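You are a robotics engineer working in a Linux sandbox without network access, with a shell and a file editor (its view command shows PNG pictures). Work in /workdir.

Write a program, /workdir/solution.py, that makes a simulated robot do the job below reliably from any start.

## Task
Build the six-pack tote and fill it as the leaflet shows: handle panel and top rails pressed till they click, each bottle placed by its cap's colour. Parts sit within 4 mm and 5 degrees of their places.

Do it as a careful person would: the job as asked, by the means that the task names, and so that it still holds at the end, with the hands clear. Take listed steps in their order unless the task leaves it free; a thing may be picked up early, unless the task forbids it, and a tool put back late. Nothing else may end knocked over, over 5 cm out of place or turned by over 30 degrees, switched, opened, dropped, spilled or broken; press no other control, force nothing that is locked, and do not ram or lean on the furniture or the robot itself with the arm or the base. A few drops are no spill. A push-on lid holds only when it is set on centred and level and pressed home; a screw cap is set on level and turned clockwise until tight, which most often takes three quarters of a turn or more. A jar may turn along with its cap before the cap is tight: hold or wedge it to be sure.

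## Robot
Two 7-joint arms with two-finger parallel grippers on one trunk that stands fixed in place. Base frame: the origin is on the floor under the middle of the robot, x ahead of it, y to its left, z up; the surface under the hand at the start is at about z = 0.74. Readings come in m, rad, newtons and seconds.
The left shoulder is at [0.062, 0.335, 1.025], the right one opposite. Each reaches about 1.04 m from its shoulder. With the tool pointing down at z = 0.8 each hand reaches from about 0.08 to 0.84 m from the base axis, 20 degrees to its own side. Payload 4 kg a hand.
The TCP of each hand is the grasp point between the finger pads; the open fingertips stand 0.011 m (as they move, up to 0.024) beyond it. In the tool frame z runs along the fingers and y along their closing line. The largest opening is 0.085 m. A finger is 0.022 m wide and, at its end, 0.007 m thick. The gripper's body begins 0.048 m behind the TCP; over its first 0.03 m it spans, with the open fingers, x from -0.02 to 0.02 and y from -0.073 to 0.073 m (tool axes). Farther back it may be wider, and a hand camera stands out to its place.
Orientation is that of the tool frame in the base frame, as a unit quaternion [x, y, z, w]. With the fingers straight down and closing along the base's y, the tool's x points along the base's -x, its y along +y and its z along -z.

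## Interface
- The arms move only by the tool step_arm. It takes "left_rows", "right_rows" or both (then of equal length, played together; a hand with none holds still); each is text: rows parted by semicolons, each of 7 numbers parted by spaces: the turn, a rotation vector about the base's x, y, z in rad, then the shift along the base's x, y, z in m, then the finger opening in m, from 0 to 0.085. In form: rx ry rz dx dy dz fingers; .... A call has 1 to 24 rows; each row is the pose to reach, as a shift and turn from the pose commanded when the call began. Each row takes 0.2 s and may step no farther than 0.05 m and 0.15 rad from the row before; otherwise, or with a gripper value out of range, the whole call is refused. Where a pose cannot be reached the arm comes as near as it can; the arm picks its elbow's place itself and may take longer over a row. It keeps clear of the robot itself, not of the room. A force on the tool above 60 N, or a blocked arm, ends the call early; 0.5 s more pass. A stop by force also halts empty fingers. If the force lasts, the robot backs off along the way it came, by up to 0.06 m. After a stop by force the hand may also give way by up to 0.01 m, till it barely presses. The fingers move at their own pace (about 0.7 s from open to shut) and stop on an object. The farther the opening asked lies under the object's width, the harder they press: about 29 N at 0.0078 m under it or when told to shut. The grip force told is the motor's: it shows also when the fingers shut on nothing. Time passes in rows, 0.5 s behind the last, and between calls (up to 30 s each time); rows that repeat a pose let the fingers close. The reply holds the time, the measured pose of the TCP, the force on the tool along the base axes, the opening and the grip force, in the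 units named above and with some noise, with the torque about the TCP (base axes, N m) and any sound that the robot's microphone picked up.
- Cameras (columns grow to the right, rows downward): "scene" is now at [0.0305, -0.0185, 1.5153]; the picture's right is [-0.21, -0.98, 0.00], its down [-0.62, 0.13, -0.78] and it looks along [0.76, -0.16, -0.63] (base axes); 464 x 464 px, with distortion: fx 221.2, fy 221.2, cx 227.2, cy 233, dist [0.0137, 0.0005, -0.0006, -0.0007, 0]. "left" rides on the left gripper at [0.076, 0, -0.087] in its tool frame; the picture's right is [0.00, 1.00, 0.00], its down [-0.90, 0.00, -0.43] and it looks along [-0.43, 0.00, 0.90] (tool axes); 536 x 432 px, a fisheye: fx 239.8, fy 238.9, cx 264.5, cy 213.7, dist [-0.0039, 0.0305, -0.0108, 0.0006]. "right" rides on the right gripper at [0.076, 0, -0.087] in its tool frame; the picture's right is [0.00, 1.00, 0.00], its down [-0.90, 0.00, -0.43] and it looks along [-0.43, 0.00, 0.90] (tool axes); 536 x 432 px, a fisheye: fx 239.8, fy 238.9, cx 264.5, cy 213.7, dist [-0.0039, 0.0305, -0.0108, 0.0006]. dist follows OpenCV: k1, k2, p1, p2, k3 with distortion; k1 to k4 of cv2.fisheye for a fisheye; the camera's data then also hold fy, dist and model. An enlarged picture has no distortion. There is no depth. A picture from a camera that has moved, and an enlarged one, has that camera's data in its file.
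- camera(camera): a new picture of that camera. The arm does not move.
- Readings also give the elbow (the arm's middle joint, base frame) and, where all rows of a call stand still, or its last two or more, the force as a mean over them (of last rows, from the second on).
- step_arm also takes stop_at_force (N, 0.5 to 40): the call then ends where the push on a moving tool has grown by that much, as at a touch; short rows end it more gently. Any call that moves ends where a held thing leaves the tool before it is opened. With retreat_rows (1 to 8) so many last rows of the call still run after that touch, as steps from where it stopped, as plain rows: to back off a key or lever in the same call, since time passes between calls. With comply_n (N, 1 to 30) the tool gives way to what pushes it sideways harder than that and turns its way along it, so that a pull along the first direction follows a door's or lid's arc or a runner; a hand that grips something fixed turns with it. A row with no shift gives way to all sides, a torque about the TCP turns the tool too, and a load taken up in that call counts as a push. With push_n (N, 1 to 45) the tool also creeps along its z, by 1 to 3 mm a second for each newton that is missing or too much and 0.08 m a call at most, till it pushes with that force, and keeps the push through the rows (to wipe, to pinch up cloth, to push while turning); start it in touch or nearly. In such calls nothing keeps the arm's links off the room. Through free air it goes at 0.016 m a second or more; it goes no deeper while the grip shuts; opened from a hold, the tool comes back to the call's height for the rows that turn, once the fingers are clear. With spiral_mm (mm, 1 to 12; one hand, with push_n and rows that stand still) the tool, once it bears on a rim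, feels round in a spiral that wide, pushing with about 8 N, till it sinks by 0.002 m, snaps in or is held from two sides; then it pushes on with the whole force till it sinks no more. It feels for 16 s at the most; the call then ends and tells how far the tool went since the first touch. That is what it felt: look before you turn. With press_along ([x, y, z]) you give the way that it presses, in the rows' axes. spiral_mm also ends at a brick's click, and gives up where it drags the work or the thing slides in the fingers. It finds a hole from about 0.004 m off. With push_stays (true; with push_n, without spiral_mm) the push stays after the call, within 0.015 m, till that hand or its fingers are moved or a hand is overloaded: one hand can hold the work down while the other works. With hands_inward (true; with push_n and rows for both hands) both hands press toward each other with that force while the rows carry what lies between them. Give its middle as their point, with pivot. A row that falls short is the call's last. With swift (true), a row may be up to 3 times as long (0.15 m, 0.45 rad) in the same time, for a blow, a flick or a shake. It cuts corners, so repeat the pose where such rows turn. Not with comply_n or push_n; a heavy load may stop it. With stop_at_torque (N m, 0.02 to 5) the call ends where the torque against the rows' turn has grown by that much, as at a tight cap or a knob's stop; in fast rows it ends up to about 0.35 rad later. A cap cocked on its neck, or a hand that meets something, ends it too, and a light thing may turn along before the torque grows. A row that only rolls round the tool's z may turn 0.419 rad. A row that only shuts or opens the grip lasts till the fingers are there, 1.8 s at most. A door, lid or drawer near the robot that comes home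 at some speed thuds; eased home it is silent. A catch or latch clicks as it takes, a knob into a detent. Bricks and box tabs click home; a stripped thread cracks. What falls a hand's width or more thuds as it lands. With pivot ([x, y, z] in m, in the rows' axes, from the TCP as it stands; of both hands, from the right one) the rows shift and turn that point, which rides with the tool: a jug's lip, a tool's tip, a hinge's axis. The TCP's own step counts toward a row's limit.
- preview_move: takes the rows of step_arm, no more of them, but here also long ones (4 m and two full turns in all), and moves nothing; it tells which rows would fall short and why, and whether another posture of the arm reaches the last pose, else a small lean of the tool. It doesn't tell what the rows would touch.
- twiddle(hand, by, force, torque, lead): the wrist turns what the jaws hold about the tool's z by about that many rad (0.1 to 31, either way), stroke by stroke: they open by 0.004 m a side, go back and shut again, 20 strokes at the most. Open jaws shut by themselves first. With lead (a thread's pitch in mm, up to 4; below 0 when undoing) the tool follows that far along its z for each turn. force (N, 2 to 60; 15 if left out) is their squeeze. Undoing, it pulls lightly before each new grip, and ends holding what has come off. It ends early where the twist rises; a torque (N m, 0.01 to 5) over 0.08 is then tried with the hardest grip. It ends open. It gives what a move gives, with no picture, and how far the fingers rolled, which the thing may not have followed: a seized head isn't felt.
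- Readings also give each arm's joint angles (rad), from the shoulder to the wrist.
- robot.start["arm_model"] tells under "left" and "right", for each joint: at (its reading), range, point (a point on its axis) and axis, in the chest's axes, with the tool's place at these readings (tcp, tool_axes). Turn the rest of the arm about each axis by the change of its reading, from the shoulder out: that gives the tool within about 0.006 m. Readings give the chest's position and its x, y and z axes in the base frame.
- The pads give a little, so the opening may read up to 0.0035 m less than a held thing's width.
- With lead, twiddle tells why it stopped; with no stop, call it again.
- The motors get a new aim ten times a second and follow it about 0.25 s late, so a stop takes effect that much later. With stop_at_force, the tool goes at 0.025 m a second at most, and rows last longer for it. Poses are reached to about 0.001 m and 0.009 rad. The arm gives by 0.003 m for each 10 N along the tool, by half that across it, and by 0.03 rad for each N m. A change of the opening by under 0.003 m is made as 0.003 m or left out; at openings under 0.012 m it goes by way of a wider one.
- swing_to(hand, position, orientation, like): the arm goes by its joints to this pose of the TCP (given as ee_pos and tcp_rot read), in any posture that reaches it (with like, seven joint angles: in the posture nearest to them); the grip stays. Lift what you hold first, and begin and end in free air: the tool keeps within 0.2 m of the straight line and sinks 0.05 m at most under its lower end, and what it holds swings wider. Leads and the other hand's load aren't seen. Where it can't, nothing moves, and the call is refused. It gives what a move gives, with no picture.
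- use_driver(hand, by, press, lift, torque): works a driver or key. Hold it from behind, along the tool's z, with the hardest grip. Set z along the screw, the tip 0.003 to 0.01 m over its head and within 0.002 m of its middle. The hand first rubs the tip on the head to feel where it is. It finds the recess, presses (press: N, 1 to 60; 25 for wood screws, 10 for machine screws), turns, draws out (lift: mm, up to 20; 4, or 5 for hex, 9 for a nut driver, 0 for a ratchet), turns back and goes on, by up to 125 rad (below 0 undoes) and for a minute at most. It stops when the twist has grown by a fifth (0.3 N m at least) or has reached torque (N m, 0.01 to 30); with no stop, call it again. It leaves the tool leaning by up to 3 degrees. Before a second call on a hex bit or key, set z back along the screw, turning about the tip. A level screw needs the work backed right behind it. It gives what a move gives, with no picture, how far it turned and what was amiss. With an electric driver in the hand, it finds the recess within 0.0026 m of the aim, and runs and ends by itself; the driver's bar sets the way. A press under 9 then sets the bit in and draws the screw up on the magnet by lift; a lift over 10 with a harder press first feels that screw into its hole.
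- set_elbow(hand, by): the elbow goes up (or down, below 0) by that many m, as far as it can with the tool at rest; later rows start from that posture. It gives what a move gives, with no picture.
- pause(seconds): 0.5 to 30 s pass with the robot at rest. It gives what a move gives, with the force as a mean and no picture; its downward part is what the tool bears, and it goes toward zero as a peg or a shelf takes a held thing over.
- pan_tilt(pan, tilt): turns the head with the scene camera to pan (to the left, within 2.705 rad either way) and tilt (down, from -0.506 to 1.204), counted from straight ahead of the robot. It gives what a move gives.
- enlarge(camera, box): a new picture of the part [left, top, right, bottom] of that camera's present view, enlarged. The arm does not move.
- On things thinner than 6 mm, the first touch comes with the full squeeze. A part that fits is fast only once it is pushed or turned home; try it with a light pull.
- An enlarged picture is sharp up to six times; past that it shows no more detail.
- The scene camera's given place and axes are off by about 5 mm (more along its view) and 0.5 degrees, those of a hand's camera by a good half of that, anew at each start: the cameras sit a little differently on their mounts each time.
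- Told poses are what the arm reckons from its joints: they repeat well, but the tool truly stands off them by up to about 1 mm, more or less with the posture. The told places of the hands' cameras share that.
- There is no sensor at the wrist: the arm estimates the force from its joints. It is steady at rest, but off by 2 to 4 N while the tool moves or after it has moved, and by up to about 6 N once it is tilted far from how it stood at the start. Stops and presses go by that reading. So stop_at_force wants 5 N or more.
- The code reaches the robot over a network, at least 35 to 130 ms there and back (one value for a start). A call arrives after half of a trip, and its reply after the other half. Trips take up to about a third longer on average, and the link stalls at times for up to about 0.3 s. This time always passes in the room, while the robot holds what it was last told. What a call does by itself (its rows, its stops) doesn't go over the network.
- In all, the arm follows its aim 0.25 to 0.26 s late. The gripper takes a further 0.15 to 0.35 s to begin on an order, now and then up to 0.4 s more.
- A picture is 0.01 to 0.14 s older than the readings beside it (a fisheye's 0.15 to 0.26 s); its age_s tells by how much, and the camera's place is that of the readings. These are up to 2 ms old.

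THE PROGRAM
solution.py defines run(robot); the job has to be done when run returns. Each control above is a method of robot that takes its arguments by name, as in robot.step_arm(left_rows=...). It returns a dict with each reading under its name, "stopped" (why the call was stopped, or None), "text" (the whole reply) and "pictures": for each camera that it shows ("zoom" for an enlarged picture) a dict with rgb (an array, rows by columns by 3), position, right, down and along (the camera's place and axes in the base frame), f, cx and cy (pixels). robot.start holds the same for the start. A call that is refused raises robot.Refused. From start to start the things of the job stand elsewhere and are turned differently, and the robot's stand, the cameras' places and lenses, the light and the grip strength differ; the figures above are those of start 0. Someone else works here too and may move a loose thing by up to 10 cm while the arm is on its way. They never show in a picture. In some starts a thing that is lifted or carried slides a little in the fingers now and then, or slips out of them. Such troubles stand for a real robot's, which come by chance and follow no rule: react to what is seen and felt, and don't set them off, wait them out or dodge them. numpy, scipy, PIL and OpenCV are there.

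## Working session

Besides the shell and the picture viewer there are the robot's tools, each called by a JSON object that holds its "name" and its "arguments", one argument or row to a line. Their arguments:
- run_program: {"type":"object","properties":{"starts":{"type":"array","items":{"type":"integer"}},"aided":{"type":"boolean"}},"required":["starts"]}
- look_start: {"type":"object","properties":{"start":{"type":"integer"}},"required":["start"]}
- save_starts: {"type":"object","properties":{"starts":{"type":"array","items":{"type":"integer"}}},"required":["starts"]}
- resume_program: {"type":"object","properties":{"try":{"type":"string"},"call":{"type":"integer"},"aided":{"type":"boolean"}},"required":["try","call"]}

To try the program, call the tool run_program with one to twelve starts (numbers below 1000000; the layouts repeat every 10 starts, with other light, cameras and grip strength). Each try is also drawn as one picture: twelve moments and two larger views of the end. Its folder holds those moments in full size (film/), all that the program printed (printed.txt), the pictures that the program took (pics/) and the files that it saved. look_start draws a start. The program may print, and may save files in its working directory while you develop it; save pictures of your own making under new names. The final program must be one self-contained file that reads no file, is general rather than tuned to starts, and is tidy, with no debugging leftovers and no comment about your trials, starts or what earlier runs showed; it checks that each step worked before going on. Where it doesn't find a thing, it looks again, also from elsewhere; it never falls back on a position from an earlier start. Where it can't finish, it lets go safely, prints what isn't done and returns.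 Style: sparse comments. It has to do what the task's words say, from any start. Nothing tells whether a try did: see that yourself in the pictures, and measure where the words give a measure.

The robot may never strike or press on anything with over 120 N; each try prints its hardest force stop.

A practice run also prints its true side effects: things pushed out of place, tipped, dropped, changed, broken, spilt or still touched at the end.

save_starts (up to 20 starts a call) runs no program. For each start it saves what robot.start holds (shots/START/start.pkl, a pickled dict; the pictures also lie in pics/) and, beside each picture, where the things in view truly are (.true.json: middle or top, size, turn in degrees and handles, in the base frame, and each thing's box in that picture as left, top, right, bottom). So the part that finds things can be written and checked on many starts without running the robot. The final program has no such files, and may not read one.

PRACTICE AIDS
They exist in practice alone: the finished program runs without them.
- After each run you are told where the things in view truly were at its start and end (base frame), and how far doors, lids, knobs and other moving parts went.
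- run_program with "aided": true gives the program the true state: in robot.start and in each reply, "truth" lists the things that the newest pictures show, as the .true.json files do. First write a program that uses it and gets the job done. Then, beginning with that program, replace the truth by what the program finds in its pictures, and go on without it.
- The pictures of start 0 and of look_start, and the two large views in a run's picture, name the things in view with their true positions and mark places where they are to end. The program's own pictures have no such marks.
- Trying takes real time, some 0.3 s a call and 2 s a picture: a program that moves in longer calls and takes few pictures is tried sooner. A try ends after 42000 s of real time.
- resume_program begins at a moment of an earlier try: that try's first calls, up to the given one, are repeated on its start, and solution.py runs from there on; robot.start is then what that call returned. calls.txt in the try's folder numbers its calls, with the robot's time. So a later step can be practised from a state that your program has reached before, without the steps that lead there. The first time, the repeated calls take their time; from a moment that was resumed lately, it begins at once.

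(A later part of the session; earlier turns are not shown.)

```bash
cd /workdir; cat src/a_geom.py src/b_shapes.py src/c_vision.py
```

```text
"""Builds the six-pack tote shown on the leaflet and fills it with the six bottles."""
import math
from collections import namedtuple
from functools import cache, cached_property
from heapq import heappop, heappush
from itertools import count, product

import cv2
import numpy as np
from scipy.optimize import least_squares
from scipy.spatial import ConvexHull
from scipy.spatial.transform import Rotation

MM = 0.001
DEG = np.pi / 180
UP = np.array([0.0, 0.0, 1.0])
HANDS = ("left", "right")


class Trouble(Exception):
    """A step did not work out."""


# ---------------------------------------------------------------- poses

def pose(p=(0, 0, 0), R=None):
    T = np.eye(4)
    T[:3, 3] = p
    if R is not None:
        T[:3, :3] = R
    return T


def about(axis, angle):
    c, s = math.cos(angle), math.sin(angle)
    return np.array((((1, 0, 0), (0, c, -s), (0, s, c)), ((c, 0, s), (0, 1, 0), (-s, 0, c)), ((c, -s, 0), (s, c, 0), (0, 0, 1)))[axis])


def turn(axis, degrees):
    return about("xyz".index(axis), degrees * DEG)


def flat(x, y, z, yaw=0.0):
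    return pose((x, y, z), turn("z", yaw))


def inv(T):
    return pose(-T[:3, :3].T @ T[:3, 3], T[:3, :3].T)


def apply(T, points):
    return np.asarray(points) @ T[:3, :3].T + T[:3, 3]


def shifted(T, by):
    return pose(T[:3, 3] + by, T[:3, :3])


def nudged(T, d):
    """T shifted by d[:3] and turned by d[3:] about its origin, in its own axes."""
    return T @ pose(d[:3], Rotation.from_rotvec(d[3:]).as_matrix())


def offset(A, B):
    """The nudge that takes A to B."""
    D = inv(A) @ B
    return np.r_[D[:3, 3], Rotation.from_matrix(D[:3, :3]).as_rotvec()]


def apart(A, B):
    """Distance in mm and angle in degrees between two poses."""
    d = offset(A, B)
    return np.linalg.norm(d[:3]) / MM, np.linalg.norm(d[3:]) / DEG


def between(A, B, s):
    rot = Rotation.from_matrix(B[:3, :3] @ A[:3, :3].T).as_rotvec()
    return pose(A[:3, 3] + s * (B[:3, 3] - A[:3, 3]), Rotation.from_rotvec(s * rot).as_matrix() @ A[:3, :3])


def yaw_of(T):
    return np.arctan2(T[1, 0], T[0, 0]) / DEG


def wrap(degrees, period=360):
    return (degrees + period / 2) % period - period / 2


def unit(v):
    return v / (np.linalg.norm(v, axis=-1, keepdims=True) + 1e-12)


def pointing(heading, lean, roll=0.0):
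    """Tool axes with the fingers leaning from straight down toward heading, camera on top."""
    return turn("z", heading) @ turn("y", -lean) @ np.diag([1.0, -1.0, -1.0]) @ turn("z", roll)


def spread(x, y, z, rx, ry, rz):
    """Standard deviations of a pose, given in mm and degrees."""
    return np.array([x * MM, y * MM, z * MM, rx * DEG, ry * DEG, rz * DEG])


# ---------------------------------------------------------------- shapes (drawn in mm)

class Shape:
    """Convex solids for hiding and bumping, and the edges that a camera sees."""

    def __init__(self, colour=None):
        self.colour = colour
        self.solids, self.corners, self.edges = [], [], []
        self.profile = None

    def solid(self, points):
        points = np.array(points, float) * MM
        planes = ConvexHull(points).equations
        self.solids.append(planes[np.unique(planes.round(5), axis=0, return_index=True)[1]])
        self.corners.append(points)
        return self

    def block(self, xs, ys, zs):
        return self.solid([(x, y, z) for x in xs for y in ys for z in zs])

    def slab(self, outline, half):
        return self.solid([(x, y, z) for x, z in outline for y in (-half, half)])

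    def edge(self, a, b, normal, other):
        self.edges.append([np.array(a) * MM, np.array(b) * MM, normal, other])

    def prism(self, outline, ends, axis, faces=(True, True), sides=True):
        """Edges of an anticlockwise outline drawn out along y (axis 1) or z (axis 2)."""
        def lift(p, w):
            return np.insert(np.array(p, float), axis, w)

        outline = np.array(outline, float)
        steps = np.roll(outline, -1, 0) - outline
        normals = unit(np.c_[steps[:, 1], -steps[:, 0]])
        for i, (a, step, n) in enumerate(zip(outline, steps, normals)):
            for w, sign, wanted in zip(ends, (-1, 1), faces):
                if wanted and np.linalg.norm(step) > 3:
                    self.edge(lift(a, w), lift(a + step, w), lift(n, 0), lift((0, 0), sign))
            if sides and n @ normals[i - 1] < 0.8:
                self.edge(lift(a, ends[0]), lift(a, ends[1]), lift(n, 0), lift(normals[i - 1], 0))
        return self

    def slot(self, x, y, half_x, half_y, z):
        return self.prism(rectangle(half_x, half_y, x, y)[::-1], (z, z), 2, (False, True), False)

    @cached_property
    def hull(self):
        return np.vstack(self.corners)

    @cached_property
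    def ball(self):
        middle = (self.hull.min(0) + self.hull.max(0)) / 2
        return middle, np.linalg.norm(self.hull - middle, axis=1).max()

    def holds(self, points):
        return np.any([(points @ planes[:, :3].T + planes[:, 3] < 0).all(1) for planes in self.solids], 0)

    @cached_property
    def wires(self):
        """Points along the edges of the solids."""
        points = []
        for corners, planes in zip(self.corners, self.solids):
            on = (np.abs(corners @ planes[:, :3].T + planes[:, 3]) < 1e-5).astype(int)
            for i, j in zip(*np.nonzero(np.triu(on @ on.T >= 2, 1))):
                count = int(np.linalg.norm(corners[i] - corners[j]) / (12 * MM)) + 2
                points.append(np.linspace(corners[i], corners[j], count))
        return np.unique(np.vstack(points).round(5), axis=0)


def rectangle(half_x, half_y, x=0, y=0):
    return [(x - half_x, y - half_y), (x + half_x, y - half_y), (x + half_x, y + half_y), (x - half_x, y + half_y)]


def mirrored(right_half):
    return list(right_half) + [(-x, z) for x, z in reversed(right_half)]


TONGUE, WALL, SLAT_HEIGHT, RAIL_HEIGHT, FLOOR_HEIGHT = 11.5, 98, 32, 12, 16
END_AT, DIVIDER_AT, SLAT_AT, TENON_AT = 108, 35, 71, 36
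BOTTLE_HEIGHT = 226


def floor_shape():
    s = Shape("wood").block((-84, 84), (-124, 124), (-FLOOR_HEIGHT, 0))
    s.prism(rectangle(84, 124), (-FLOOR_HEIGHT, 0), 2).slot(0, 0, 4.5, 22.7, 0)
    for side in (-1, 1):
        s.slot(0, side * END_AT, 60.8, 6.5, 0).slot(0, side * DIVIDER_AT, 50.7, 3.5, 0)
    return s


def end_shape():
    s = Shape("wood").block((-82, 82), (-6, 6), (0, WALL)).block((-60, 60), (-6, 6), (-TONGUE, 0))
    section = [(-82, -6), (82, -6), (82, 6)]
    for x, half in ((SLAT_AT, 3.5), (0, 4.5), (-SLAT_AT, 3.5)):
        section += [(x + half, 6), (x + half, 0), (x - half, 0), (x - half, 6)]
    s.prism(section + [(-82, 6)], (0, WALL), 2, (False, True))
    for x, side in ((-71, -1), (71, 1)):
        s.edge((x - 11, -6, 0), (x + 11, -6, 0), (0, -1, 0), (0, 0, -1))
        s.block((side * TENON_AT - 10, side * TENON_AT + 10), (-3, 3), (WALL, WALL + 9))
        s.prism(rectangle(10, 3, side * TENON_AT), (WALL, WALL + 8.3), 2, (False, True))
    return s.prism(rectangle(60, 6), (1.5 - TONGUE, 0), 2, (True, False))


def divider_shape():
    s = Shape("wood").block((-67.5, 67.5), (-3, 3), (0, 35)).block((-50, 50), (-3, 3), (-TONGUE, 0))
    for side in (-1, 1):
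        s.slab([(side * x, z) for x, z in ((4.5, 35), (67.5, 35), (67.5, 66), (63.5, 70), (7.5, 70), (4.5, 66))], 3)
    half = [(50, 1.2 - TONGUE), (50, 0), (67.5, 0), (67.5, 66), (63.5, 70), (7.5, 70), (4.5, 66), (4.5, 35)]
    return s.prism(mirrored(half), (-3, 3), 1)


def handle_shape():
    s = Shape("green").block((-22, 22), (-4, 4), (-TONGUE, 0)).block((-107.5, 107.5), (-4, 4), (35.5, 95))
    s.block((-31.5, 31.5), (-4, 4), (0, 36)).slab(mirrored([(90, 95), (62.5, 158)]), 4)
    s.slab(mirrored([(59.5, 184), (58, 195), (48, 205)]), 4)
    for side in (-1, 1):
        s.block((side * 38.5, side * 107.5), (-4, 4), (0, 36))
        s.slab([(side * x, z) for x, z in ((43, 158), (62, 158), (59.5, 184), (43, 184))], 4)
    half = [(22, 0.7 - TONGUE), (22, 0), (28.5, 0), (31.5, 4), (31.5, 35.5), (38.5, 35.5), (38.5, 4), (41.5, 0),
            (107.5, 0), (107.5, 95), (90, 95), (62, 159), (58, 195), (48, 205)]
    s.prism(mirrored(half), (-4, 4), 1)
    for z, facing in ((158, 1), (184, -1)):
        for y in (-4, 4):
            s.edge((-30, y, z), (30, y, z), (0, 0, facing), (0, np.sign(y), 0))
    return s


def bar_shape(colour, half_x, half_y, height):
    s = Shape(colour).block((-half_x, half_x), (-half_y, half_y), (0, height))
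    return s.prism(rectangle(half_x, half_y), (0, height), 2)


def rail_shape():
    s = bar_shape("green", 82, 10, RAIL_HEIGHT)
    for side in (-1, 1):
        s.slot(side * TENON_AT, 0, 10.6, 3.6, RAIL_HEIGHT)
    return s


def round_shape(colour, profile):
    s = Shape(colour)
    s.profile = np.array(profile) * MM
    for ends in zip(profile[:-1], profile[1:]):
        s.solid([(r * np.cos(a), r * np.sin(a), z) for r, z in ends for a in np.arange(12) * np.pi / 6])
    return s


@cache
def bottle_pieces(colour):
    """Foot, label, shoulder, neck label, neck and cap."""
    bands = [(None, [(30.3, 0), (30.3, 28)]), (colour, [(30.3, 28), (30.3, 102)]),
             ("glass", [(30.3, 102), (28.7, 122), (22, 143), (15, 170)]), (colour, [(15, 170), (13.3, 194)]),
             ("glass", [(13.3, 194), (12.6, 217)]), (colour, [(15.5, 217), (13.5, BOTTLE_HEIGHT)])]
    return [(round_shape(*band), np.eye(4)) for band in bands]


FLOOR, END, DIVIDER, HANDLE = floor_shape(), end_shape(), divider_shape(), handle_shape()
PLAIN_SLAT, NAME_SLAT = bar_shape("wood", 107.5, 3, SLAT_HEIGHT), bar_shape("green", 107.5, 3, SLAT_HEIGHT)
RAIL = rail_shape()
LEANING = pose(R=turn("y", 31) @ turn("z", 90))
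LEAFLET = [(bar_shape("paper", 210, 2, 297), LEANING)]
LEAFLET_FOOT = [(bar_shape("paper", 210, 2, 50), LEANING), (Shape("table").block((-35, 0), (-210, 210), (-1, 0)), np.eye(4))]
PANEL_RACK, SLAT_RACK = bar_shape("rack", 80, 95, 18), bar_shape("rack", 60, 100, 16)


@cache
def gripper_shape(opening):
    """The hand in its tool frame at this opening in mm."""
    half = opening / 2
    tip = np.sqrt(57.5 ** 2 - (half - 5.5) ** 2) - 33
    elbow, elbow_z = 61.5 + 0.63 * half - 0.0075 * half ** 2, -66 - 0.4 * half
    s = Shape()
    for side in (-1, 1):
        def piece(x, outline):
            s.solid([(sx * x, side * y, z) for y, z in outline for sx in (-1, 1)])

        piece(11, rectangle(3.5, 19, half + 3.5, tip - 19))
        piece(8, rectangle(6.3, 17, half + 6.3, tip - 23))
        piece(14, [(half + 2, tip - 38), (half + 13, tip - 38), (half + 31, tip - 44), (half + 34, tip - 50),
                   (half + 2, tip - 53)])
        piece(19, [(half + 2, tip - 41), (half + 14, tip - 41), (20, -80), (7, -80)])
        piece(16, [(half + 22, tip - 50), (half + 34, tip - 46), (elbow, elbow_z + 5), (elbow, elbow_z - 4),
                   (elbow - 10, elbow_z - 6)])
        piece(12, [(elbow - 20, elbow_z + 12), (elbow - 8, elbow_z - 6), (35, -90), (25, -75)])
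    s.solid([(x, side * y, z) for x in (-20, 20) for side in (-1, 1) for y, z in ((20, -48), (42, -78), (38, -100))])
    ring = np.arange(10) * np.pi / 5
    s.solid([(r * np.cos(a), r * np.sin(a), z) for r, z in ((39, -98), (42, -200), (48, -310)) for a in ring])
    return s.block((-56, -30), (-17, 17), (-122, -82)).block((36, 87), (-46, 46), (-177, -130))


CAMERA = Shape().slab([(66, -94), (90, -82), (103, -105), (78, -118), (38, -128)], 17)


def hand_at(T, width):
    return [(gripper_shape(int(round(width / MM))), T), (CAMERA, T)]


def cast(eye, points, pieces, grow=0.0):
    """For rays from the eye through the points: at what share of the way each first meets a piece, and which."""
    first, which = np.full(len(points), np.inf), np.full(len(points), -1)
    for i, (shape, T) in enumerate(pieces):
        back = inv(T)
        start = apply(back, eye)
        rays = apply(back, points) - start
        middle, radius = shape.ball
        if not (np.linalg.norm(np.cross(unit(rays), middle - start), axis=1) < radius + grow).any():
            continue
        for planes in shape.solids:
            rate = rays @ planes[:, :3].T
            rate[np.abs(rate) < 1e-12] = 1e-12
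            reach = (grow - planes[:, :3] @ start - planes[:, 3]) / rate
            enter = np.where(rate < 0, reach, 0).max(1)
            hit = (enter < np.where(rate > 0, reach, np.inf).min(1)) & (enter < first) & (enter > 0)
            first[hit], which[hit] = enter[hit], i
    return first, which


def hidden(eye, points, pieces, grow):
    return cast(eye, points, pieces, grow)[0] < 1


def gap(moving, standing, most=0.03):
    """About how far two sets of pieces stay apart, up to most."""
    def box(piece):
        corners = apply(piece[1], piece[0].hull)
        return corners.min(0), corners.max(0)

    least, boxes = most, [box(piece) for piece in standing]
    for a in moving:
        low, high = box(a)
        for b, (other_low, other_high) in zip(standing, boxes):
            if (low < other_high + least).all() and (other_low < high + least).all():
                for (wired, A), (solid, B) in ((a, b), (b, a)):
                    points = apply(inv(B) @ A, wired.wires)
                    points = points[((points > solid.hull.min(0) - least) & (points < solid.hull.max(0) + least)).all(1)]
                    for planes in solid.solids if len(points) else ():
                        least = min(least, (points @ planes[:, :3].T + planes[:, 3]).max(1).min())
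    return least


# ---------------------------------------------------------------- pictures and edge fitting

# Each material's span of red over green, green over blue and brightness, as logarithms.
ANY = (-9, -8, 8, 9)
COLOURS = {"wood": ((0.0, 0.08, 0.7, 0.9), (0.1, 0.22, 0.9, 1.2), (2.8, 3.3, 8, 9)),
           "rack": ((0.08, 0.18, 0.7, 0.9), (0.0, 0.08, 0.5, 0.7), (2.0, 2.6, 4.5, 4.9)),
           "green": ((-9, -8, -0.3, -0.15), (0.0, 0.1, 8, 9), (1.8, 2.3, 4.6, 4.9)),
           "yellow": ((-0.1, 0.0, 0.3, 0.45), (0.5, 0.75, 8, 9), (3.0, 3.4, 8, 9)),
           "red": ((0.6, 0.85, 8, 9), (-0.4, -0.2, 0.3, 0.5), (2.6, 3.0, 8, 9)),
           "blue": ((-9, -8, -0.45, -0.3), (-9, -8, -0.28, -0.16), (2.8, 3.2, 8, 9)),
           "glass": ((-0.15, 0.0, 8, 9), ANY, (-9, -8, 3.5, 4.0)),
           "table": ((-0.45, -0.32, -0.1, -0.02), (-0.26, -0.18, 0.04, 0.12), (3.3, 3.8, 8, 9)),
           "paper": ((-0.04, 0.0, 0.16, 0.22), (-0.06, -0.02, 0.16, 0.24), (4.2, 4.5, 8, 9))}
CAPS = ("yellow", "red", "blue")


class View:
    """A picture with the place of its camera."""

    def __init__(self, picture, camera, mount=np.zeros(6), white=np.ones(3), blockers=()):
        self.picture, self.camera, self.white, self.blockers = picture, camera, white, list(blockers)
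        axes = np.array([picture["right"], picture["down"], picture["along"]]).T
        self.told = pose(picture["position"], Rotation.from_matrix(axes).as_matrix())
        self.T = nudged(self.told, mount)
        self.f = np.array([picture["f"], picture.get("fy", picture["f"])])
        self.centre = np.array([picture["cx"], picture["cy"]])
< truncated lines 369-384 >
...               scale = scale * (1 + k[0] * r2 + k[1] * r2 ** 2)
        return np.stack([x * scale, y * scale], -1) * self.f + self.centre

    def project(self, points):
        return self.pixels(apply(inv(self.T), points))

    def rays(self, pixels):
        """Directions of the pixels of an enlarged picture."""
        xy = (np.asarray(pixels, float) - self.centre) / self.f
        return unit(np.concatenate([xy, np.ones_like(xy[..., :1])], -1) @ self.T[:3, :3].T)

    def inside(self, pixels, margin=3):
        return ((pixels > margin) & (pixels < self.size - 1 - margin)).all(-1)

    def colours(self, pixels, image=None):
        grid = pixels.reshape(len(pixels), -1, 2).astype(np.float32)
        image = self.image if image is None else image
        out = np.concatenate([cv2.remap(image, part, None, cv2.INTER_LINEAR, borderMode=cv2.BORDER_REPLICATE)
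                              for part in np.array_split(grid, len(grid) // 30000 + 1)])
        return out.reshape(pixels.shape[:-1] + image.shape[2:])

    def likeness(self, rgb, colour):
        """From 0 to 1, how much these pixel values look like a material."""
        r, g, b = np.moveaxis(np.log(np.maximum(rgb, 0) / self.white + 4), -1, 0)
        out = np.ones(rgb.shape[:-1], np.float32)
        for value, (rise, top, end, fall) in zip((r - g, g - b, (r + g + b) / 3), COLOURS.get(colour, ())):
            out *= np.clip(np.minimum((value - rise) / (top - rise), (fall - value) / (fall - end)), 0, 1)
        return out

    def cover(self, pieces):
        """The pixels on which these pieces lie."""
        mask = np.zeros(self.image.shape[:2], np.uint8)
        for shape, T in pieces:
            for corners in shape.corners:
                pixels = self.project(apply(T, corners))
                pixels = pixels[(np.abs(pixels) < 5000).all(1)]
                if len(pixels) > 2:
                    cv2.fillConvexPoly(mask, cv2.convexHull(pixels.round().astype(np.int32)), 1)
        return mask > 0


class Body:
    """Shapes that move as one, with a pose and how far that may be off."""

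    def __init__(self, pieces, T, doubt=None):
        self.pieces = [(pieces, np.eye(4))] if isinstance(pieces, Shape) else pieces
        self.T, self.doubt = T.copy(), doubt
        self.support, self.seen, self.error = 0.0, 0, doubt

    def placed(self, T=None):
        return [(shape, (self.T if T is None else T) @ t) for shape, t in self.pieces]

    def corners(self):
        return np.vstack([apply(T, shape.hull) for shape, T in self.placed()])


def outline_samples(shape, T, view, spacing):
    """Points on the edges of a shape that face the camera: place, direction, and the way into the shape."""
    eye = apply(inv(T), view.T[:3, 3])
    if shape.profile is not None:
        rows = []
        for (r0, z0), (r1, z1) in zip(shape.profile[:-1], shape.profile[1:]):
            slope = (r1 - r0) / (z1 - z0)
            for s in np.arange(0.5, (z1 - z0) / (5 * MM)) * 5 * MM:
                r, z = r0 + slope * s, z0 + s
                cosine = (r + slope * (eye[2] - z)) / np.hypot(eye[0], eye[1])
                if abs(cosine) < 0.97:
                    for a in np.arctan2(eye[1], eye[0]) + np.arccos(cosine) * np.array([-1, 1]):
                        out = np.array([np.cos(a), np.sin(a), 0])
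                        rows.append([r * out + z * UP, unit(slope * out + UP), -out])
        for r, z in shape.profile:
            for a in np.arange(24) * np.pi / 12 if round(z / MM) in (0, BOTTLE_HEIGHT) else ():
                out = np.array([np.cos(a), np.sin(a), 0])
                if (out @ (eye - r * out) > 0) == (z == 0) and eye[2] > z + 0.03:
                    rows.append([r * out + z * UP, np.cross(UP, out), -out])
        points, along, inward = np.array(rows).reshape(-1, 3, 3).transpose(1, 0, 2)
        return apply(T, points), along @ T[:3, :3].T, inward @ T[:3, :3].T
    a, b, first, second = np.array(shape.edges).transpose(1, 0, 2)
    sight = unit(eye - (a + b) / 2)
    facing = np.maximum((first * sight).sum(1), (second * sight).sum(1)) > 0.02
    a, b, inward = a[facing], b[facing], -unit(first + second)[facing]
    length = np.linalg.norm(view.project(apply(T, a)) - view.project(apply(T, b)), axis=1)
    count = np.minimum(np.minimum(length / spacing, np.linalg.norm(b - a, axis=1) / (2 * MM)) + 0.5, 40).astype(int)
    index = np.repeat(np.arange(len(a)), count)
    share = (np.arange(len(index)) - np.repeat(np.cumsum(count) - count, count) + 0.5) / count[index]
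    points = a[index] + (0.03 + 0.94 * share[:, None]) * (b - a)[index]
    return apply(T, points), unit(b - a)[index] @ T[:3, :3].T, inward[index] @ T[:3, :3].T


class Edges:
    """The visible edge points of a body in a view, and the steps in the picture near each."""
    STEP, PEAKS = 0.5, 6

    def __init__(self, body, view, obstacles, reach, spacing):
        found = [(*outline_samples(shape, T, view, spacing), shape.colour) for shape, T in body.placed()]
        points, along, inward = (np.vstack([f[i] for f in found]) for i in range(3))
        colour = np.concatenate([[str(f[3])] * len(f[0]) for f in found])
        eye = view.T[:3, 3]
        keep = view.inside(view.project(points), 5)
        keep[keep] = ~hidden(eye, points[keep] - 0.5 * MM * inward[keep], obstacles, -0.4 * MM)
        keep[keep] = ~hidden(eye, points[keep], view.blockers, 2.5 * MM)
        self.points, along, inward, colour = points[keep], along[keep], inward[keep], colour[keep]
        self.body, self.view, self.count = body, view, int(keep.sum())
        if not self.count:
            return
        self.pixels = view.project(self.points)
        tangent = unit(view.project(self.points + 1e-4 * along) - self.pixels)
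        self.normal = tangent[:, ::-1] * (1, -1)
        self.normal *= np.where(((view.project(self.points + 1e-4 * inward) - self.pixels) * self.normal).sum(1) > 0,
                                -1, 1)[:, None]
        pull = np.stack([((view.project(self.points + 1e-5 * e) - self.pixels) * self.normal).sum(1) / 1e-5
                         for e in np.eye(3)], 1)
        self.scale = np.linalg.norm(pull, axis=1) * MM
        self.by_body, self.by_view = self.lever(pull, body.T), -self.lever(pull, view.T)
        self.find_steps(tangent, colour, min(reach * np.median(self.scale) + 3, 45))

    def lever(self, pull, T):
        return np.c_[pull @ T[:3, :3], np.cross(self.points - T[:3, 3], pull) @ T[:3, :3]]

    def find_steps(self, tangent, colour, reach):
        marks = np.arange(-int(reach / self.STEP) - 4, int(reach / self.STEP) + 5) * self.STEP
        line = self.pixels[:, None] + marks[:, None] * self.normal[:, None]
        rgb = np.mean([self.view.colours(line + s * tangent[:, None]) for s in (-2, -1, 0, 1, 2)], 0)
        rise = np.linalg.norm(rgb[:, 2:] - rgb[:, :-2], axis=2)
        left, middle, right = rise[:, 2:-4], rise[:, 3:-3], rise[:, 4:-2]
        place = marks[4:-4] + self.STEP * (left - right) / np.minimum(2 * (left + right - 2 * middle), -1e-6)
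        strength = np.maximum(middle / (rgb[:, 4:-4].mean(2) + 40) - 0.015, 0)
        strength = strength / (strength + 0.06) * ((middle > left) & (middle >= right))
        for name in set(colour):
            rows = colour == name
            strength[rows] *= 0.1 + 0.9 * np.maximum(self.view.likeness(rgb[rows, :-8], name),
                                                     self.view.likeness(rgb[rows, 2:-6], name))
        best = np.argsort(-strength, axis=1)[:, :self.PEAKS]
        self.strength = np.take_along_axis(strength, best, 1)
        self.steps = np.where(self.strength > 0, np.take_along_axis(place, best, 1), 1e3)


def fit(views, bodies, others=(), reach=(4.0, 1.5, 1.0), view_doubt=None, spacing=7.0):
    """Moves the bodies (and, given a doubt, the cameras) till their edges lie on those in the views.

    Each entry of reach is one round and tells how far, in mm, it searches.
    """
    movers = list(bodies) + (list(views) if view_doubt is not None else [])
    doubt = np.concatenate([b.doubt for b in bodies] + [view_doubt] * (len(movers) - len(bodies)))
    first = [m.T.copy() for m in movers]
    rng = np.random.default_rng(0)
    for distance in reach:
        obstacles = [piece for b in bodies for piece in b.placed()] + list(others)
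        sets = [Edges(b, v, obstacles, distance, spacing * (1.5 if distance > 3 else 1)) for v in views for b in bodies]
        sets = [e for e in sets if e.count]
        if not sets:
            break
        J = np.zeros((sum(e.count for e in sets), len(doubt)))
        owner = np.concatenate([[bodies.index(e.body)] * e.count for e in sets])
        row = 0
        for e in sets:
            for mover, block in ((e.body, e.by_body), (e.view, e.by_view)):
                if mover in movers:
                    J[row:row + e.count, 6 * movers.index(mover):][:, :6] = block
            row += e.count
        J *= doubt
        steps, strength, scale = (np.concatenate([getattr(e, key) for e in sets]) for key in ("steps", "strength", "scale"))
        fine = np.hypot(0.6, 0.3 * scale)
        moved = np.concatenate([offset(a, m.T) for a, m in zip(first, movers)]) / doubt

        def score(x, blur):
            near = strength * np.exp(-0.5 * ((steps - (J @ x)[:, None]) / blur[:, None]) ** 2)
            return near.max(1).sum() - 2 * np.sum((x + moved) ** 2)

        def climb(x, blurs):
            for blur in blurs:
                for _ in range(3):
                    miss = steps - (J @ x)[:, None]
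                    near = strength ** 2 * np.exp(-0.5 * (miss / blur[:, None]) ** 2)
                    near /= near.sum(1, keepdims=True) + 0.1
                    weight = 0.25 * near.sum(1) / blur ** 2
                    H = J.T @ (J * weight[:, None]) + np.eye(len(x))
                    x = x + np.linalg.solve(H, J.T @ (0.25 * (near * miss).sum(1) / blur ** 2) - x - moved)
            return x, H

        wide = np.hypot(fine, 0.25 * distance * scale)
        starts = [np.zeros(len(doubt))]
        if distance > 2:
            guesses = rng.normal(size=(600, len(doubt)))
            guesses *= np.minimum(1, distance * rng.uniform(0.3, 1, 600) / np.abs(guesses @ J.T / scale).max(1))[:, None]
            starts += sorted(guesses, key=lambda x: -score(x, wide))[:8]
        results = [climb(x, (wide, (wide + fine) / 2, fine)) for x in starts] + [climb(starts[0], (fine, fine))]
        x, H = max(results, key=lambda r: score(r[0], fine))
        error = np.sqrt(np.diag(np.linalg.inv(H))) * doubt
        hit = (np.minimum(strength / 0.4, 1) * (np.abs(steps - (J @ x)[:, None]) < 1.5 * fine[:, None])).max(1)
        for i, mover in enumerate(movers):
            mover.T = nudged(mover.T, (x * doubt)[6 * i:6 * i + 6])
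            if i < len(bodies):
                mover.seen, mover.error = int((owner == i).sum()), error[6 * i:6 * i + 6]
                mover.support = hit[owner == i].sum() / max(mover.seen, 1)
    return bodies


def stencil(pieces, view, count):
    """Points that a view shows of some pieces, by colour, and a fringe of points beside them."""
    local = apply(inv(view.T), np.vstack([apply(T, shape.hull) for shape, T in pieces]))
    depth = local[:, 2].mean()
    across = local[:, :2] / np.maximum(local[:, 2:], 0.3 * depth) * depth
    low, high = across.min(0) - 0.015, across.max(0) + 0.015
    step = np.sqrt(np.prod(high - low) / 3000)
    u, v = np.meshgrid(np.arange(low[0], high[0], step), np.arange(low[1], high[1], step))
    eye, through = view.T[:3, 3], apply(view.T, np.c_[u.ravel(), v.ravel(), np.full(u.size, depth)])
    share, which = cast(eye, through, pieces)
    on = which >= 0
    distance = cv2.distanceTransform((~on).reshape(u.shape).astype(np.uint8), cv2.DIST_L2, 3).ravel() * step
    rng = np.random.default_rng(0)
    picks, fringe = rng.permutation(np.flatnonzero(on))[:count], (distance > 0.003) & (distance < 0.012)
    colours = np.array([str(shape.colour) for shape, _ in pieces])[which[picks]]
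    points = eye + share[picks, None] * (through[picks] - eye)
    return {c: points[colours == c] for c in sorted(set(colours)) if c in COLOURS}, rng.permutation(through[fringe])[:count // 2]


def search(body, view, places, yaws, others=()):
    """Slides and turns a body to where its colours best match the view; tells how well, from 0 to 1."""
    names = {shape.colour for shape, _ in body.pieces} & set(COLOURS)
    sharp = {c: view.likeness(view.image, c) for c in names}
    sharp["fringe"] = np.max([sharp[c] for c in names - {"table"}], 0)
    unknown = view.cover(list(others) + view.blockers)
    for image in sharp.values():
        image[unknown] = 0.2
    per_metre = view.f[0] / np.linalg.norm(body.T[:3, 3] - view.T[:3, 3])
    lying = flat(0, 0, 0, -yaw_of(body.T)) @ pose(body.T[2, 3] * UP, body.T[:3, :3])

    def best(places, yaws, blur, count, keep):
        maps = {c: np.pad(cv2.GaussianBlur(m, (0, 0), blur * per_metre), 1) for c, m in sharp.items()}
        middle, found = places.mean(0), []
        moves = (np.c_[places - middle, np.zeros(len(places))] @ view.T[:3, :3]).astype(np.float32)

        def total(points, colour):
            local = apply(inv(view.T), points).astype(np.float32) + moves[:, None]
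            return view.colours(view.pixels(local) + 1, maps[colour]).sum(1)

        for yaw in yaws:
            T = flat(*middle, 0, yaw) @ lying
            inner, fringe = stencil([(shape, T @ t) for shape, t in body.pieces], view, count)
            scores = sum(total(p, c) for c, p in inner.items()) / sum(map(len, inner.values()))
            scores = scores - 0.5 * total(fringe, "fringe") / len(fringe)
            found += [(scores[i], places[i], yaw) for i in np.argsort(-scores)[:keep]]
        return sorted(found, key=lambda f: -f[0])

    def distinct(found, count, distance, angle):
        leads = []
        for _, place, yaw in found:
            if all(np.linalg.norm(place - p) > distance or abs(wrap(yaw - a)) > angle for p, a in leads):
                leads.append((place, yaw))
                if len(leads) == count:
                    break
        return leads

    def refine(place, yaw):
        for step in (0.007, 0.005, 0.002):
            turns = np.arange(-2, 3) * step * 450 if len(yaws) > 1 else np.zeros(1)
            score, place, yaw = best(grid(place, 3 * step, step), yaw + turns, step / 2, 400, 1)[0]
        return score, place, yaw

    spots = distinct(best(places, yaws[::2], 0.009, 120, 60), 3, 0.07, 360)
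    leads = sorted((f for place, _ in spots for f in best(grid(place, 0.048, 0.008), yaws, 0.005, 200, 3)), key=lambda f: -f[0])
    score, place, yaw = max((refine(*lead) for lead in distinct(leads, 4, 0.02, 10)), key=lambda f: f[0])
    body.T = flat(*place, 0, yaw) @ lying
    return score


def grid(middle, reach, step):
    marks = np.arange(-round(reach / step), round(reach / step) + 1) * step
    return np.array(list(product(marks, marks))) + middle[:2]
```

```bash
cd /workdir; sed -n 20,48p src/c_vision.py; cat src/d_arm.py src/e_eyes.py src/f_plan.py
```

```text
    def __init__(self, picture, camera, mount=np.zeros(6), white=np.ones(3), blockers=()):
        self.picture, self.camera, self.white, self.blockers = picture, camera, white, list(blockers)
        axes = np.array([picture["right"], picture["down"], picture["along"]]).T
        self.told = pose(picture["position"], Rotation.from_matrix(axes).as_matrix())
        self.T = nudged(self.told, mount)
        self.f = np.array([picture["f"], picture.get("fy", picture["f"])])
        self.centre = np.array([picture["cx"], picture["cy"]])
        self.image = cv2.GaussianBlur(picture["rgb"].astype(np.float32), (0, 0), 0.6)
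        self.size = np.array(self.image.shape[1::-1])

    def pixels(self, local):
        x, y, z = np.moveaxis(local, -1, 0)
        model, k = self.picture.get("model"), self.picture.get("dist")
        if model == "fisheye":
            r = np.hypot(x, y) + 1e-12
            t = np.arctan2(r, z)
            scale = t * (1 + k[0] * t ** 2 + k[1] * t ** 4 + k[2] * t ** 6 + k[3] * t ** 8) / r
            scale = np.where(t < 1.05, scale, 1e3 / r)
        else:
            scale = 1 / np.maximum(z, 1e-4)
            if model == "radial":
                r2 = np.minimum((x * x + y * y) * scale ** 2, 9)
                scale = scale * (1 + k[0] * r2 + k[1] * r2 ** 2)
        return np.stack([x * scale, y * scale], -1) * self.f + self.centre

    def project(self, points):
        return self.pixels(apply(inv(self.T), points))

    def rays(self, pixels):
# ---------------------------------------------------------------- arms

WIDE = 0.085
UPPER_ARM, FOREARM, LONGEST, SHORTEST = 0.421, 0.3145, 0.725, 0.3
OUTWARD = 40
LIMB = Shape().solid([(55 * np.cos(a), 55 * np.sin(a), z) for a in np.arange(6) * np.pi / 3 for z in (-205, 205)])


def limb(a, b):
    """A link of an arm from a to b."""
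    along = unit(b - a)
    side = unit(np.cross(along, [0.3, 0.5, 0.81]))
    return LIMB, pose((a + b) / 2, np.array([side, np.cross(along, side), along]).T)


class Arm:
    def __init__(self, robot, name):
        self.robot, self.name = robot, name
        self.side = 1 if name == "left" else -1
        model, chest = robot.start["arm_model"][name], np.array(robot.start["chest position"])
        self.shoulder = np.array(model["point"][1]) + chest
        self.hand_length = np.linalg.norm(np.subtract(model["point"][5], model["tcp"]))
        self.opening, self.heard = WIDE, []
        self.load = self.hold = None
        self.rest = pose((0.4, 0.6 * self.side, 1.15), pointing(35 * self.side, 20))
        self.read(robot.start)
        self.aim = self.T

    def read(self, reply):
        def get(key):
            return np.array(reply[f"{self.name}_{key}"], float)

        self.T = pose(get("ee_pos"), Rotation.from_quat(get("tcp_rot")).as_matrix())
        self.q, self.force, self.elbow = get("joint angles"), get("ft_force"), get("elbow")
        self.width, self.squeeze = float(get("gripper_width")), float(get("grasp_force"))
        if self.load:
            self.load.T = self.T @ self.hold
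        self.heard += [line for line in reply["text"].lower().splitlines() if "sound" in line or "heard" in line]
        return reply

    def wrist(self, T):
        return T[:3, 3] - self.hand_length * T[:3, 2]

    def posture(self, T, swivel=0):
        """The wrist's distance, the elbow's place and the joint angles at a tool pose, with the elbow up or swivelled out."""
        x, y, z = wrist = self.wrist(T) - self.shoulder
        distance = math.hypot(x, y, z)
        fold = math.acos(max(-1, min(1, (distance ** 2 + FOREARM ** 2 - UPPER_ARM ** 2) / (2 * distance * FOREARM))))
        forearm = (about(2, math.atan2(y, x)) @ about(1, -math.asin(z / distance))
                   @ about(0, -self.side * swivel * DEG) @ about(1, fold))
        upper, A = wrist - FOREARM * forearm[:, 0], forearm.T @ T[:3, :3]
        swing, lift = math.atan2(upper[1], upper[0]), math.atan2(math.hypot(*upper[:2]), upper[2])
        hinge = forearm[:, 1] @ about(2, swing) @ about(1, lift)
        return distance, self.shoulder + upper, [
            -self.side * swing, lift, self.side * math.atan2(-hinge[0], hinge[1]), math.acos(min(1, upper @ forearm[:, 0] / UPPER_ARM)),
            self.side * math.atan2(A[1, 2], -A[2, 2]), math.acos(max(-1, min(1, A[0, 2]))), -self.side * math.atan2(A[0, 1], A[0, 0])]

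    def slack(self, T, swivel=0):
        """How far inside its reach the arm stays at a tool pose, clear of its joints' ends and of a straight wrist."""
        distance, _, (*_, roll, bend, spin) = self.posture(T, swivel)
        spare = min(2.4 - abs(roll), bend - 0.3, 1.95 - bend, 2.85 - abs(spin), (160 - abs(self.twist(T))) * DEG)
        return min(LONGEST - distance, distance - SHORTEST, 0.15 * spare)

    def swivel(self, T):
        """How far out the elbow should stand at a tool pose."""
        slack = self.slack(T)
        return OUTWARD if slack < 0.025 and self.slack(T, OUTWARD) > slack + 0.01 else 0

    def pieces(self, T=None):
        """The hand and the arm, where they are or would be at a tool pose."""
        T, elbow = (self.T, self.elbow) if T is None else (T, self.posture(T)[1])
        return hand_at(T, self.width) + [limb(self.shoulder, elbow), limb(elbow, self.wrist(T))]

    def bearing(self, point):
        out = point - self.shoulder
        return math.atan2(out[1], out[0]) / DEG

    def twist(self, T):
        """How far the hand is turned from heading straight away from the shoulder."""
        return wrap(math.atan2(T[0, 1], -T[1, 1]) / DEG - self.bearing(self.wrist(T)))

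    def way(self, A, B, shares):
        """Poses on the line from A to B, turning the way round that the wrist allows."""
        a, b = (self.bearing(self.wrist(T)) + self.twist(T) for T in (A, B))
        A, B = pose(A[:3, 3], turn("z", -a) @ A[:3, :3]), pose(B[:3, 3], turn("z", -b) @ B[:3, :3])
        steps = [(between(A, B, s), a + s * (b - a)) for s in shares]
        return [pose(T[:3, 3], turn("z", heading) @ T[:3, :3]) for T, heading in steps]

    def length(self, A, B):
        """The length of a move, with three radians counted as a metre."""
        steps = self.way(A, B, np.linspace(0, 1, 5))
        return max(apart(A, B)[0] * MM, sum(apart(a, b)[1] for a, b in zip(steps, steps[1:])) * DEG / 3)

    def send(self, poses, **options):
        """One call through these poses; tells why it stopped, if it did."""
        rows = [[*Rotation.from_matrix(T[:3, :3] @ self.aim[:3, :3].T).as_rotvec(), *(T[:3, 3] - self.aim[:3, 3]),
                 self.opening] for T in poses]
        text = "; ".join(" ".join(f"{x:.5f}" for x in row) for row in rows)
        reply = self.read(self.robot.step_arm(**{self.name + "_rows": text}, **options))
        stopped = reply["stopped"] or ("out of reach" if "out of reach" in reply["text"] else None)
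        self.aim = self.T if stopped or "push_n" in options else poses[-1]
        return stopped

    def move(self, *targets, speed=0.04, **options):
        """Goes straight from target to target, easing in and out; speed is in m a row."""
        poses, last = [], self.aim
        for target in targets:
            count = int(self.length(last, target) / speed + 0.999)
            steps = np.ones(max(count, 1)) if count < 3 else np.r_[0.5, np.ones(count - 1), 0.5]
            poses += self.way(last, target, np.cumsum(steps) / steps.sum())
            last = target
        for part in np.array_split(np.array(poses), (len(poses) + 21) // 22):
            stopped = self.send(part, **options)
            if stopped:
                return stopped

    def raise_elbow(self):
        if np.linalg.norm(self.elbow - self.posture(self.T)[1]) > 0.06 and not self.swivel(self.T):
            self.read(self.robot.set_elbow(hand=self.name, by=0.3))

    @property
    def wound(self):
        return self.q[5] < 0.1 or abs(self.q[2]) > 1.2

    def carry(self, *places, **options):
        """Brings the load through these poses, keeping the present gap between aim and tool."""
        return self.move(*[T @ inv(self.load.T) @ self.aim for T in places], **options)

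    def grip(self, opening):
        self.opening = opening
        self.send([self.aim] * 2)
        return self.width

    def swing(self, T, swivel=0):
        quat = Rotation.from_matrix(T[:3, :3]).as_quat()
        self.read(self.robot.swing_to(hand=self.name, position=T[:3, 3].tolist(), orientation=quat.tolist(),
                                      like=self.posture(T, swivel)[2]))
        self.aim = self.T


# ---------------------------------------------------------------- cameras

class Eyes:
    def __init__(self, robot, arms):
        self.robot, self.arms = robot, arms
        self.lens = {name: View(picture, name) for name, picture in robot.start["pictures"].items()}
        self.riding = {name: inv(arm.T) @ self.lens[name].told for name, arm in arms.items()}
        self.mount = {name: np.zeros(6) for name in self.lens}
        self.white = {name: np.ones(3) for name in self.lens}

    def place(self, camera):
        told = self.arms[camera].T @ self.riding[camera] if camera in self.arms else self.lens[camera].told
        return nudged(told, self.mount[camera])

    def look(self, camera, points=None, margin=0.01):
        """A new picture, enlarged round the points if there are any."""
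        lens, box = self.lens[camera], None
        if points is not None:
            local = apply(inv(self.place(camera)), points)
            pixels = lens.pixels(local)
            pixels = pixels[lens.inside(pixels, -20)]
            if len(pixels) > 1:
                rim = margin * lens.f[0] / np.median(np.linalg.norm(local, axis=1))
                size = np.clip(((np.ptp(pixels, axis=0) + 2 * rim) / lens.size).max(), 1 / 6, 1) * lens.size
                corner = np.clip((pixels.min(0) + pixels.max(0) - size) / 2, 0, lens.size - size)
                if camera == "scene" or size[0] < 0.62 * lens.size[0]:
                    box = [int(x) for x in (*corner, *(corner + size))]
        if box:
            picture = self.robot.enlarge(camera=camera, box=box)["pictures"]["zoom"]
        else:
            picture = self.robot.camera(camera=camera)["pictures"][camera]
            self.lens[camera] = View(picture, camera)
        blockers = [piece for name, arm in self.arms.items() for piece in arm.pieces()
                    if name != camera or piece[0] is not CAMERA]
        return View(picture, camera, self.mount[camera], self.white[camera], blockers)

    def balance(self, view, points):
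        """Evens out a camera's brightness and colour cast by the table top under these points."""
        pixels = view.project(points)
        rgb = view.colours(pixels[view.inside(pixels)])
        rgb = rgb[(rgb[:, 2] > 1.05 * rgb[:, 0]) & (rgb[:, 2] > 40)]
        if len(rgb) > 30:
            gain = np.median(rgb, 0) / (96, 118, 127)
            view.white = self.white[view.camera] = gain.mean() * np.clip(gain / gain.mean(), 0.85, 1.15)

    def calibrate(self, sightings, T):
        """Finds how the cameras sit, and the pose of a body near T, from fits of it in single views."""
        cameras = sorted({view.camera for view, _ in sightings})
        doubt = np.concatenate([spread(30, 30, 0.6, 0.05, 0.05, 5)] + [
            spread(5, 5, 9, 0.6, 0.6, 0.6) if c == "scene" else spread(2, 2, 5, 0.3, 0.3, 0.3) for c in cameras])

        def misses(x):
            nudges = (x * doubt).reshape(-1, 6)
            return np.concatenate([x] + [
                offset(nudged(T, nudges[0]), nudged(view.told, nudges[1 + cameras.index(view.camera)]) @ inv(view.T) @ body.T)
                / np.hypot(body.error, spread(0.4, 0.4, 0.4, 0.1, 0.1, 0.1)) for view, body in sightings])

        nudges = (least_squares(misses, np.zeros(len(doubt)), loss="soft_l1", f_scale=2).x * doubt).reshape(-1, 6)
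        self.mount.update(zip(cameras, nudges[1:]))
        return nudged(T, nudges[0])


# ---------------------------------------------------------------- the things of the job, grasps and routes

class Kind:
    """A sort of part: its thickness, the top edge by which it is taken, and how far above its seat it first meets the tote."""

    def __init__(self, name, pieces, thickness, top, half_edge, entry):
        self.name, self.pieces = name, pieces
        self.thickness, self.top, self.half_edge, self.entry = (x * MM for x in (thickness, top, half_edge, entry))
        self.wide, self.loose = self.thickness + np.array((12, 6) if half_edge else (24, 14)) * MM


END_PANEL = Kind("end panel", END, 12, WALL, 84, TONGUE)
CROSS_DIVIDER = Kind("divider", DIVIDER, 6, 70, 60, TONGUE)
HANDLE_PANEL = Kind("handle panel", HANDLE, 8, 205, 48, WALL)
PLAIN = Kind("plain slat", PLAIN_SLAT, 6, SLAT_HEIGHT, 48, WALL)
NAMED = Kind("name slat", NAME_SLAT, 6, SLAT_HEIGHT, 48, WALL)
TOP_RAIL = Kind("top rail", RAIL, 20, RAIL_HEIGHT, 48, 9)
BOTTLES = {c: Kind(c + "-capped bottle", bottle_pieces(c), 26, BOTTLE_HEIGHT, 0, WALL) for c in CAPS}
ROOMY = 8 * MM
Plan = namedtuple("Plan", "cost arm grasp start goal")
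PAD = np.array(list(product(np.linspace(-9, 9, 5), [0], np.linspace(-12, 22, 9)))) * MM


class Thing(Body):
    """Something on the table; base is the thing that it stands in, and seat its place in the tote."""

    def __init__(self, name, pieces, T, kind=None, base=None):
        super().__init__(pieces, T)
        self.name, self.kind, self.base, self.seat = name, kind, base, None

    @property
    def round(self):
        return self.kind in BOTTLES.values()


def part(kind, T, base=None):
    return Thing(kind.name, kind.pieces, T, kind, base)


def together(things, doubt=None):
    """One body made of several, in the frame of the first."""
    back = inv(things[0].T)
    return Body([(shape, back @ T) for thing in things for shape, T in thing.placed()], things[0].T, doubt)


def put(things, T):
    """Moves things as one till the first is at T."""
    change = T @ inv(things[0].T)
    for thing in things:
        thing.T = change @ thing.T


def pieces_of(things):
    return [piece for thing in things for piece in thing.placed()]


@cache
def grasps(kind):
    """Tool poses on a part, in its frame, each with a cost for how poorly it holds."""
    if kind in BOTTLES.values():
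        by_neck = [(lean, z, abs(lean - 48) / 60) for lean, z in ((60, 196), (50, 195), (42, 196), (35, 197), (28, 196))]
        by_cap = [(lean, 214, 1.2) for lean in (10, 25, 40, 50)]
        return [(pose((0, 0, z * MM), pointing(heading, lean)), cost)
                for heading, (lean, z, cost) in product(range(0, 360, 15), by_neck + by_cap)]
    found = []
    for heading, lean, along, depth in product((0, 180), (0, 7, 14, 21, 30, 40, 50), np.linspace(-1, 1, 13) * kind.half_edge,
                                               np.array([10, 14, 18, 26, 34]) * MM):
        tips = (24 * np.cos(lean * DEG) + 11 * np.sin(lean * DEG)) * MM
        T = pose((along, 0, kind.top + tips - depth), pointing(heading, lean))
        hold = kind.pieces.holds(apply(T, PAD)).mean()
        if hold > 0.1 and depth < 0.6 * kind.top + 3 * MM and gap(hand_at(T, kind.wide), [(kind.pieces, np.eye(4))]) > 3 * MM:
            found.append((T, 1.1 - 2 * min(hold, 0.55) + 6 * abs(along) + lean / 250))
    return found


def backed(T, distance):
    return shifted(T, -distance * T[:3, 2])


class Stage:
    """The poses, each with a cost, that a thing may have at one end of a move, and what stands round them."""

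    def __init__(self, poses, obstacles, widths, rise, swivels=(0,)):
        self.poses, self.obstacles, self.widths, self.rise, self.swivels = poses, obstacles, widths, rise, swivels
        self.known = {}

    def reachable(self, arm, grasp):
        for (T, cost), swivel in product(self.poses, self.swivels):
            slack = arm.slack(T @ grasp, swivel)
            slack = min(slack, arm.slack(shifted(T @ grasp, self.rise * UP), swivel)) if slack > 0 else 0
            if slack > 0:
                cost += swivel / 100
                across = max(-arm.side * (T[1, 3] + 0.1) - 0.1, 0)
                yield T, cost + 1.5 * max(1 - slack / 0.04, 0) ** 2 + abs(arm.twist(T @ grasp)) / 300 + 4 * across

    def room(self, T, grasp):
        key = id(T), id(grasp)
            room = ROOMY
            for width, height in zip(self.widths + self.widths[:1] * 2, (0, 0, 0.02, 0.045)):
                room = gap(hand_at(shifted(T @ grasp, height * UP), width), self.obstacles, room) if room > 0 else room
            self.known[key] = room


def choose(arms, holds, first, last):
    """The cheapest arm, grasp, start and goal for a move; None if there is none."""
    tick, stages = count(), (last, first)
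    heap = sorted((cost, next(tick), 0, arm, grasp, ()) for arm, (grasp, cost) in product(arms, holds))
    budget = len(first.known) + len(last.known) + 900
    while heap and len(first.known) + len(last.known) < budget:
        cost, _, done, arm, grasp, poses = heappop(heap)
        if done == 4:
            return Plan(cost, arm, grasp, *poses[::-1])
        if done < 2:
            for T, extra in stages[done].reachable(arm, grasp):
                heappush(heap, (cost + extra, next(tick), done + 1, arm, grasp, poses + (T,)))
        else:
            room = stages[done - 2].room(poses[done - 2], grasp)
            if room > 1.2 * MM:
                heappush(heap, (cost + 2 * (1 - room / ROOMY) ** 2 - 0.55, next(tick), done + 1, arm, grasp, poses))


def route(arm, goal, obstacles, plenty=0.02):
    """Poses by which an arm gets to a goal with room for its hand and its load; None if there is no way."""
    def room(T):
        load = arm.load.placed(T @ arm.hold) if arm.load else []
        return gap(hand_at(T, max(arm.opening, arm.width)) + load, obstacles, plenty)

    def spare(stops, floor):
        least = plenty
        legs = [arm.way(A, B, np.linspace(0, 1, int(arm.length(A, B) / 0.02) + 2)[1:]) for A, B in zip(stops, stops[1:])]
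        poses = [T for leg in legs for T in leg]
        if min(slack(T) for T in poses) < reach:
            return -1
        for i in np.random.default_rng(0).permutation(len(poses)):
            T = poses[i]
            allowed = min(tight + 0.1 * np.linalg.norm((T - end)[:2, 3]) for tight, end in ends)
            least = min(least, room(T) + max(plenty - allowed, 0))
            if least <= floor:
                break
        return least

    def over(T, height, pull):
        T = pose((*T[:2, 3], max(height, T[2, 3])), T[:3, :3])
        for _ in range(15):
            if arm.posture(T)[0] < LONGEST - 0.005:
                break
            T = shifted(T, 0.01 * pull)
        return T

    def slack(T):
        return max(arm.slack(T, swivel) for swivel in swivels)

    start = arm.aim
    swivels = {0, arm.swivel(start), arm.swivel(goal)}
    reach = min(0, slack(start), slack(goal)) - 4 * MM
    ends = [(room(T), T) for T in (start, goal)]
    low = min(start[2, 3], goal[2, 3])
    ways = [[goal]]
    for height, pull in product(low + np.arange(0, 0.45, 0.04), (0, -30 * arm.side, 30 * arm.side)):
        A, B = (over(T, height, turn("z", pull) @ (-1, 0, 0)) for T in (start, goal))
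        middle = arm.way(A, B, [0.5])[0]
        ways += [[A, B, goal], [A, over(shifted(middle, (-0.08, 0, 0)), height, -np.eye(3)[0]), B, goal]][:1 + (pull == 0)]
    best, most = None, 0.002
    for stops in ways:
        stops = [B for A, B in zip([start] + stops, stops) if B is goal or apart(A, B)[0] > 1]
        least = spare([start] + stops, most)
        if least > most:
            best, most = stops, least
            if least > 0.85 * plenty:
                break
    return best
```

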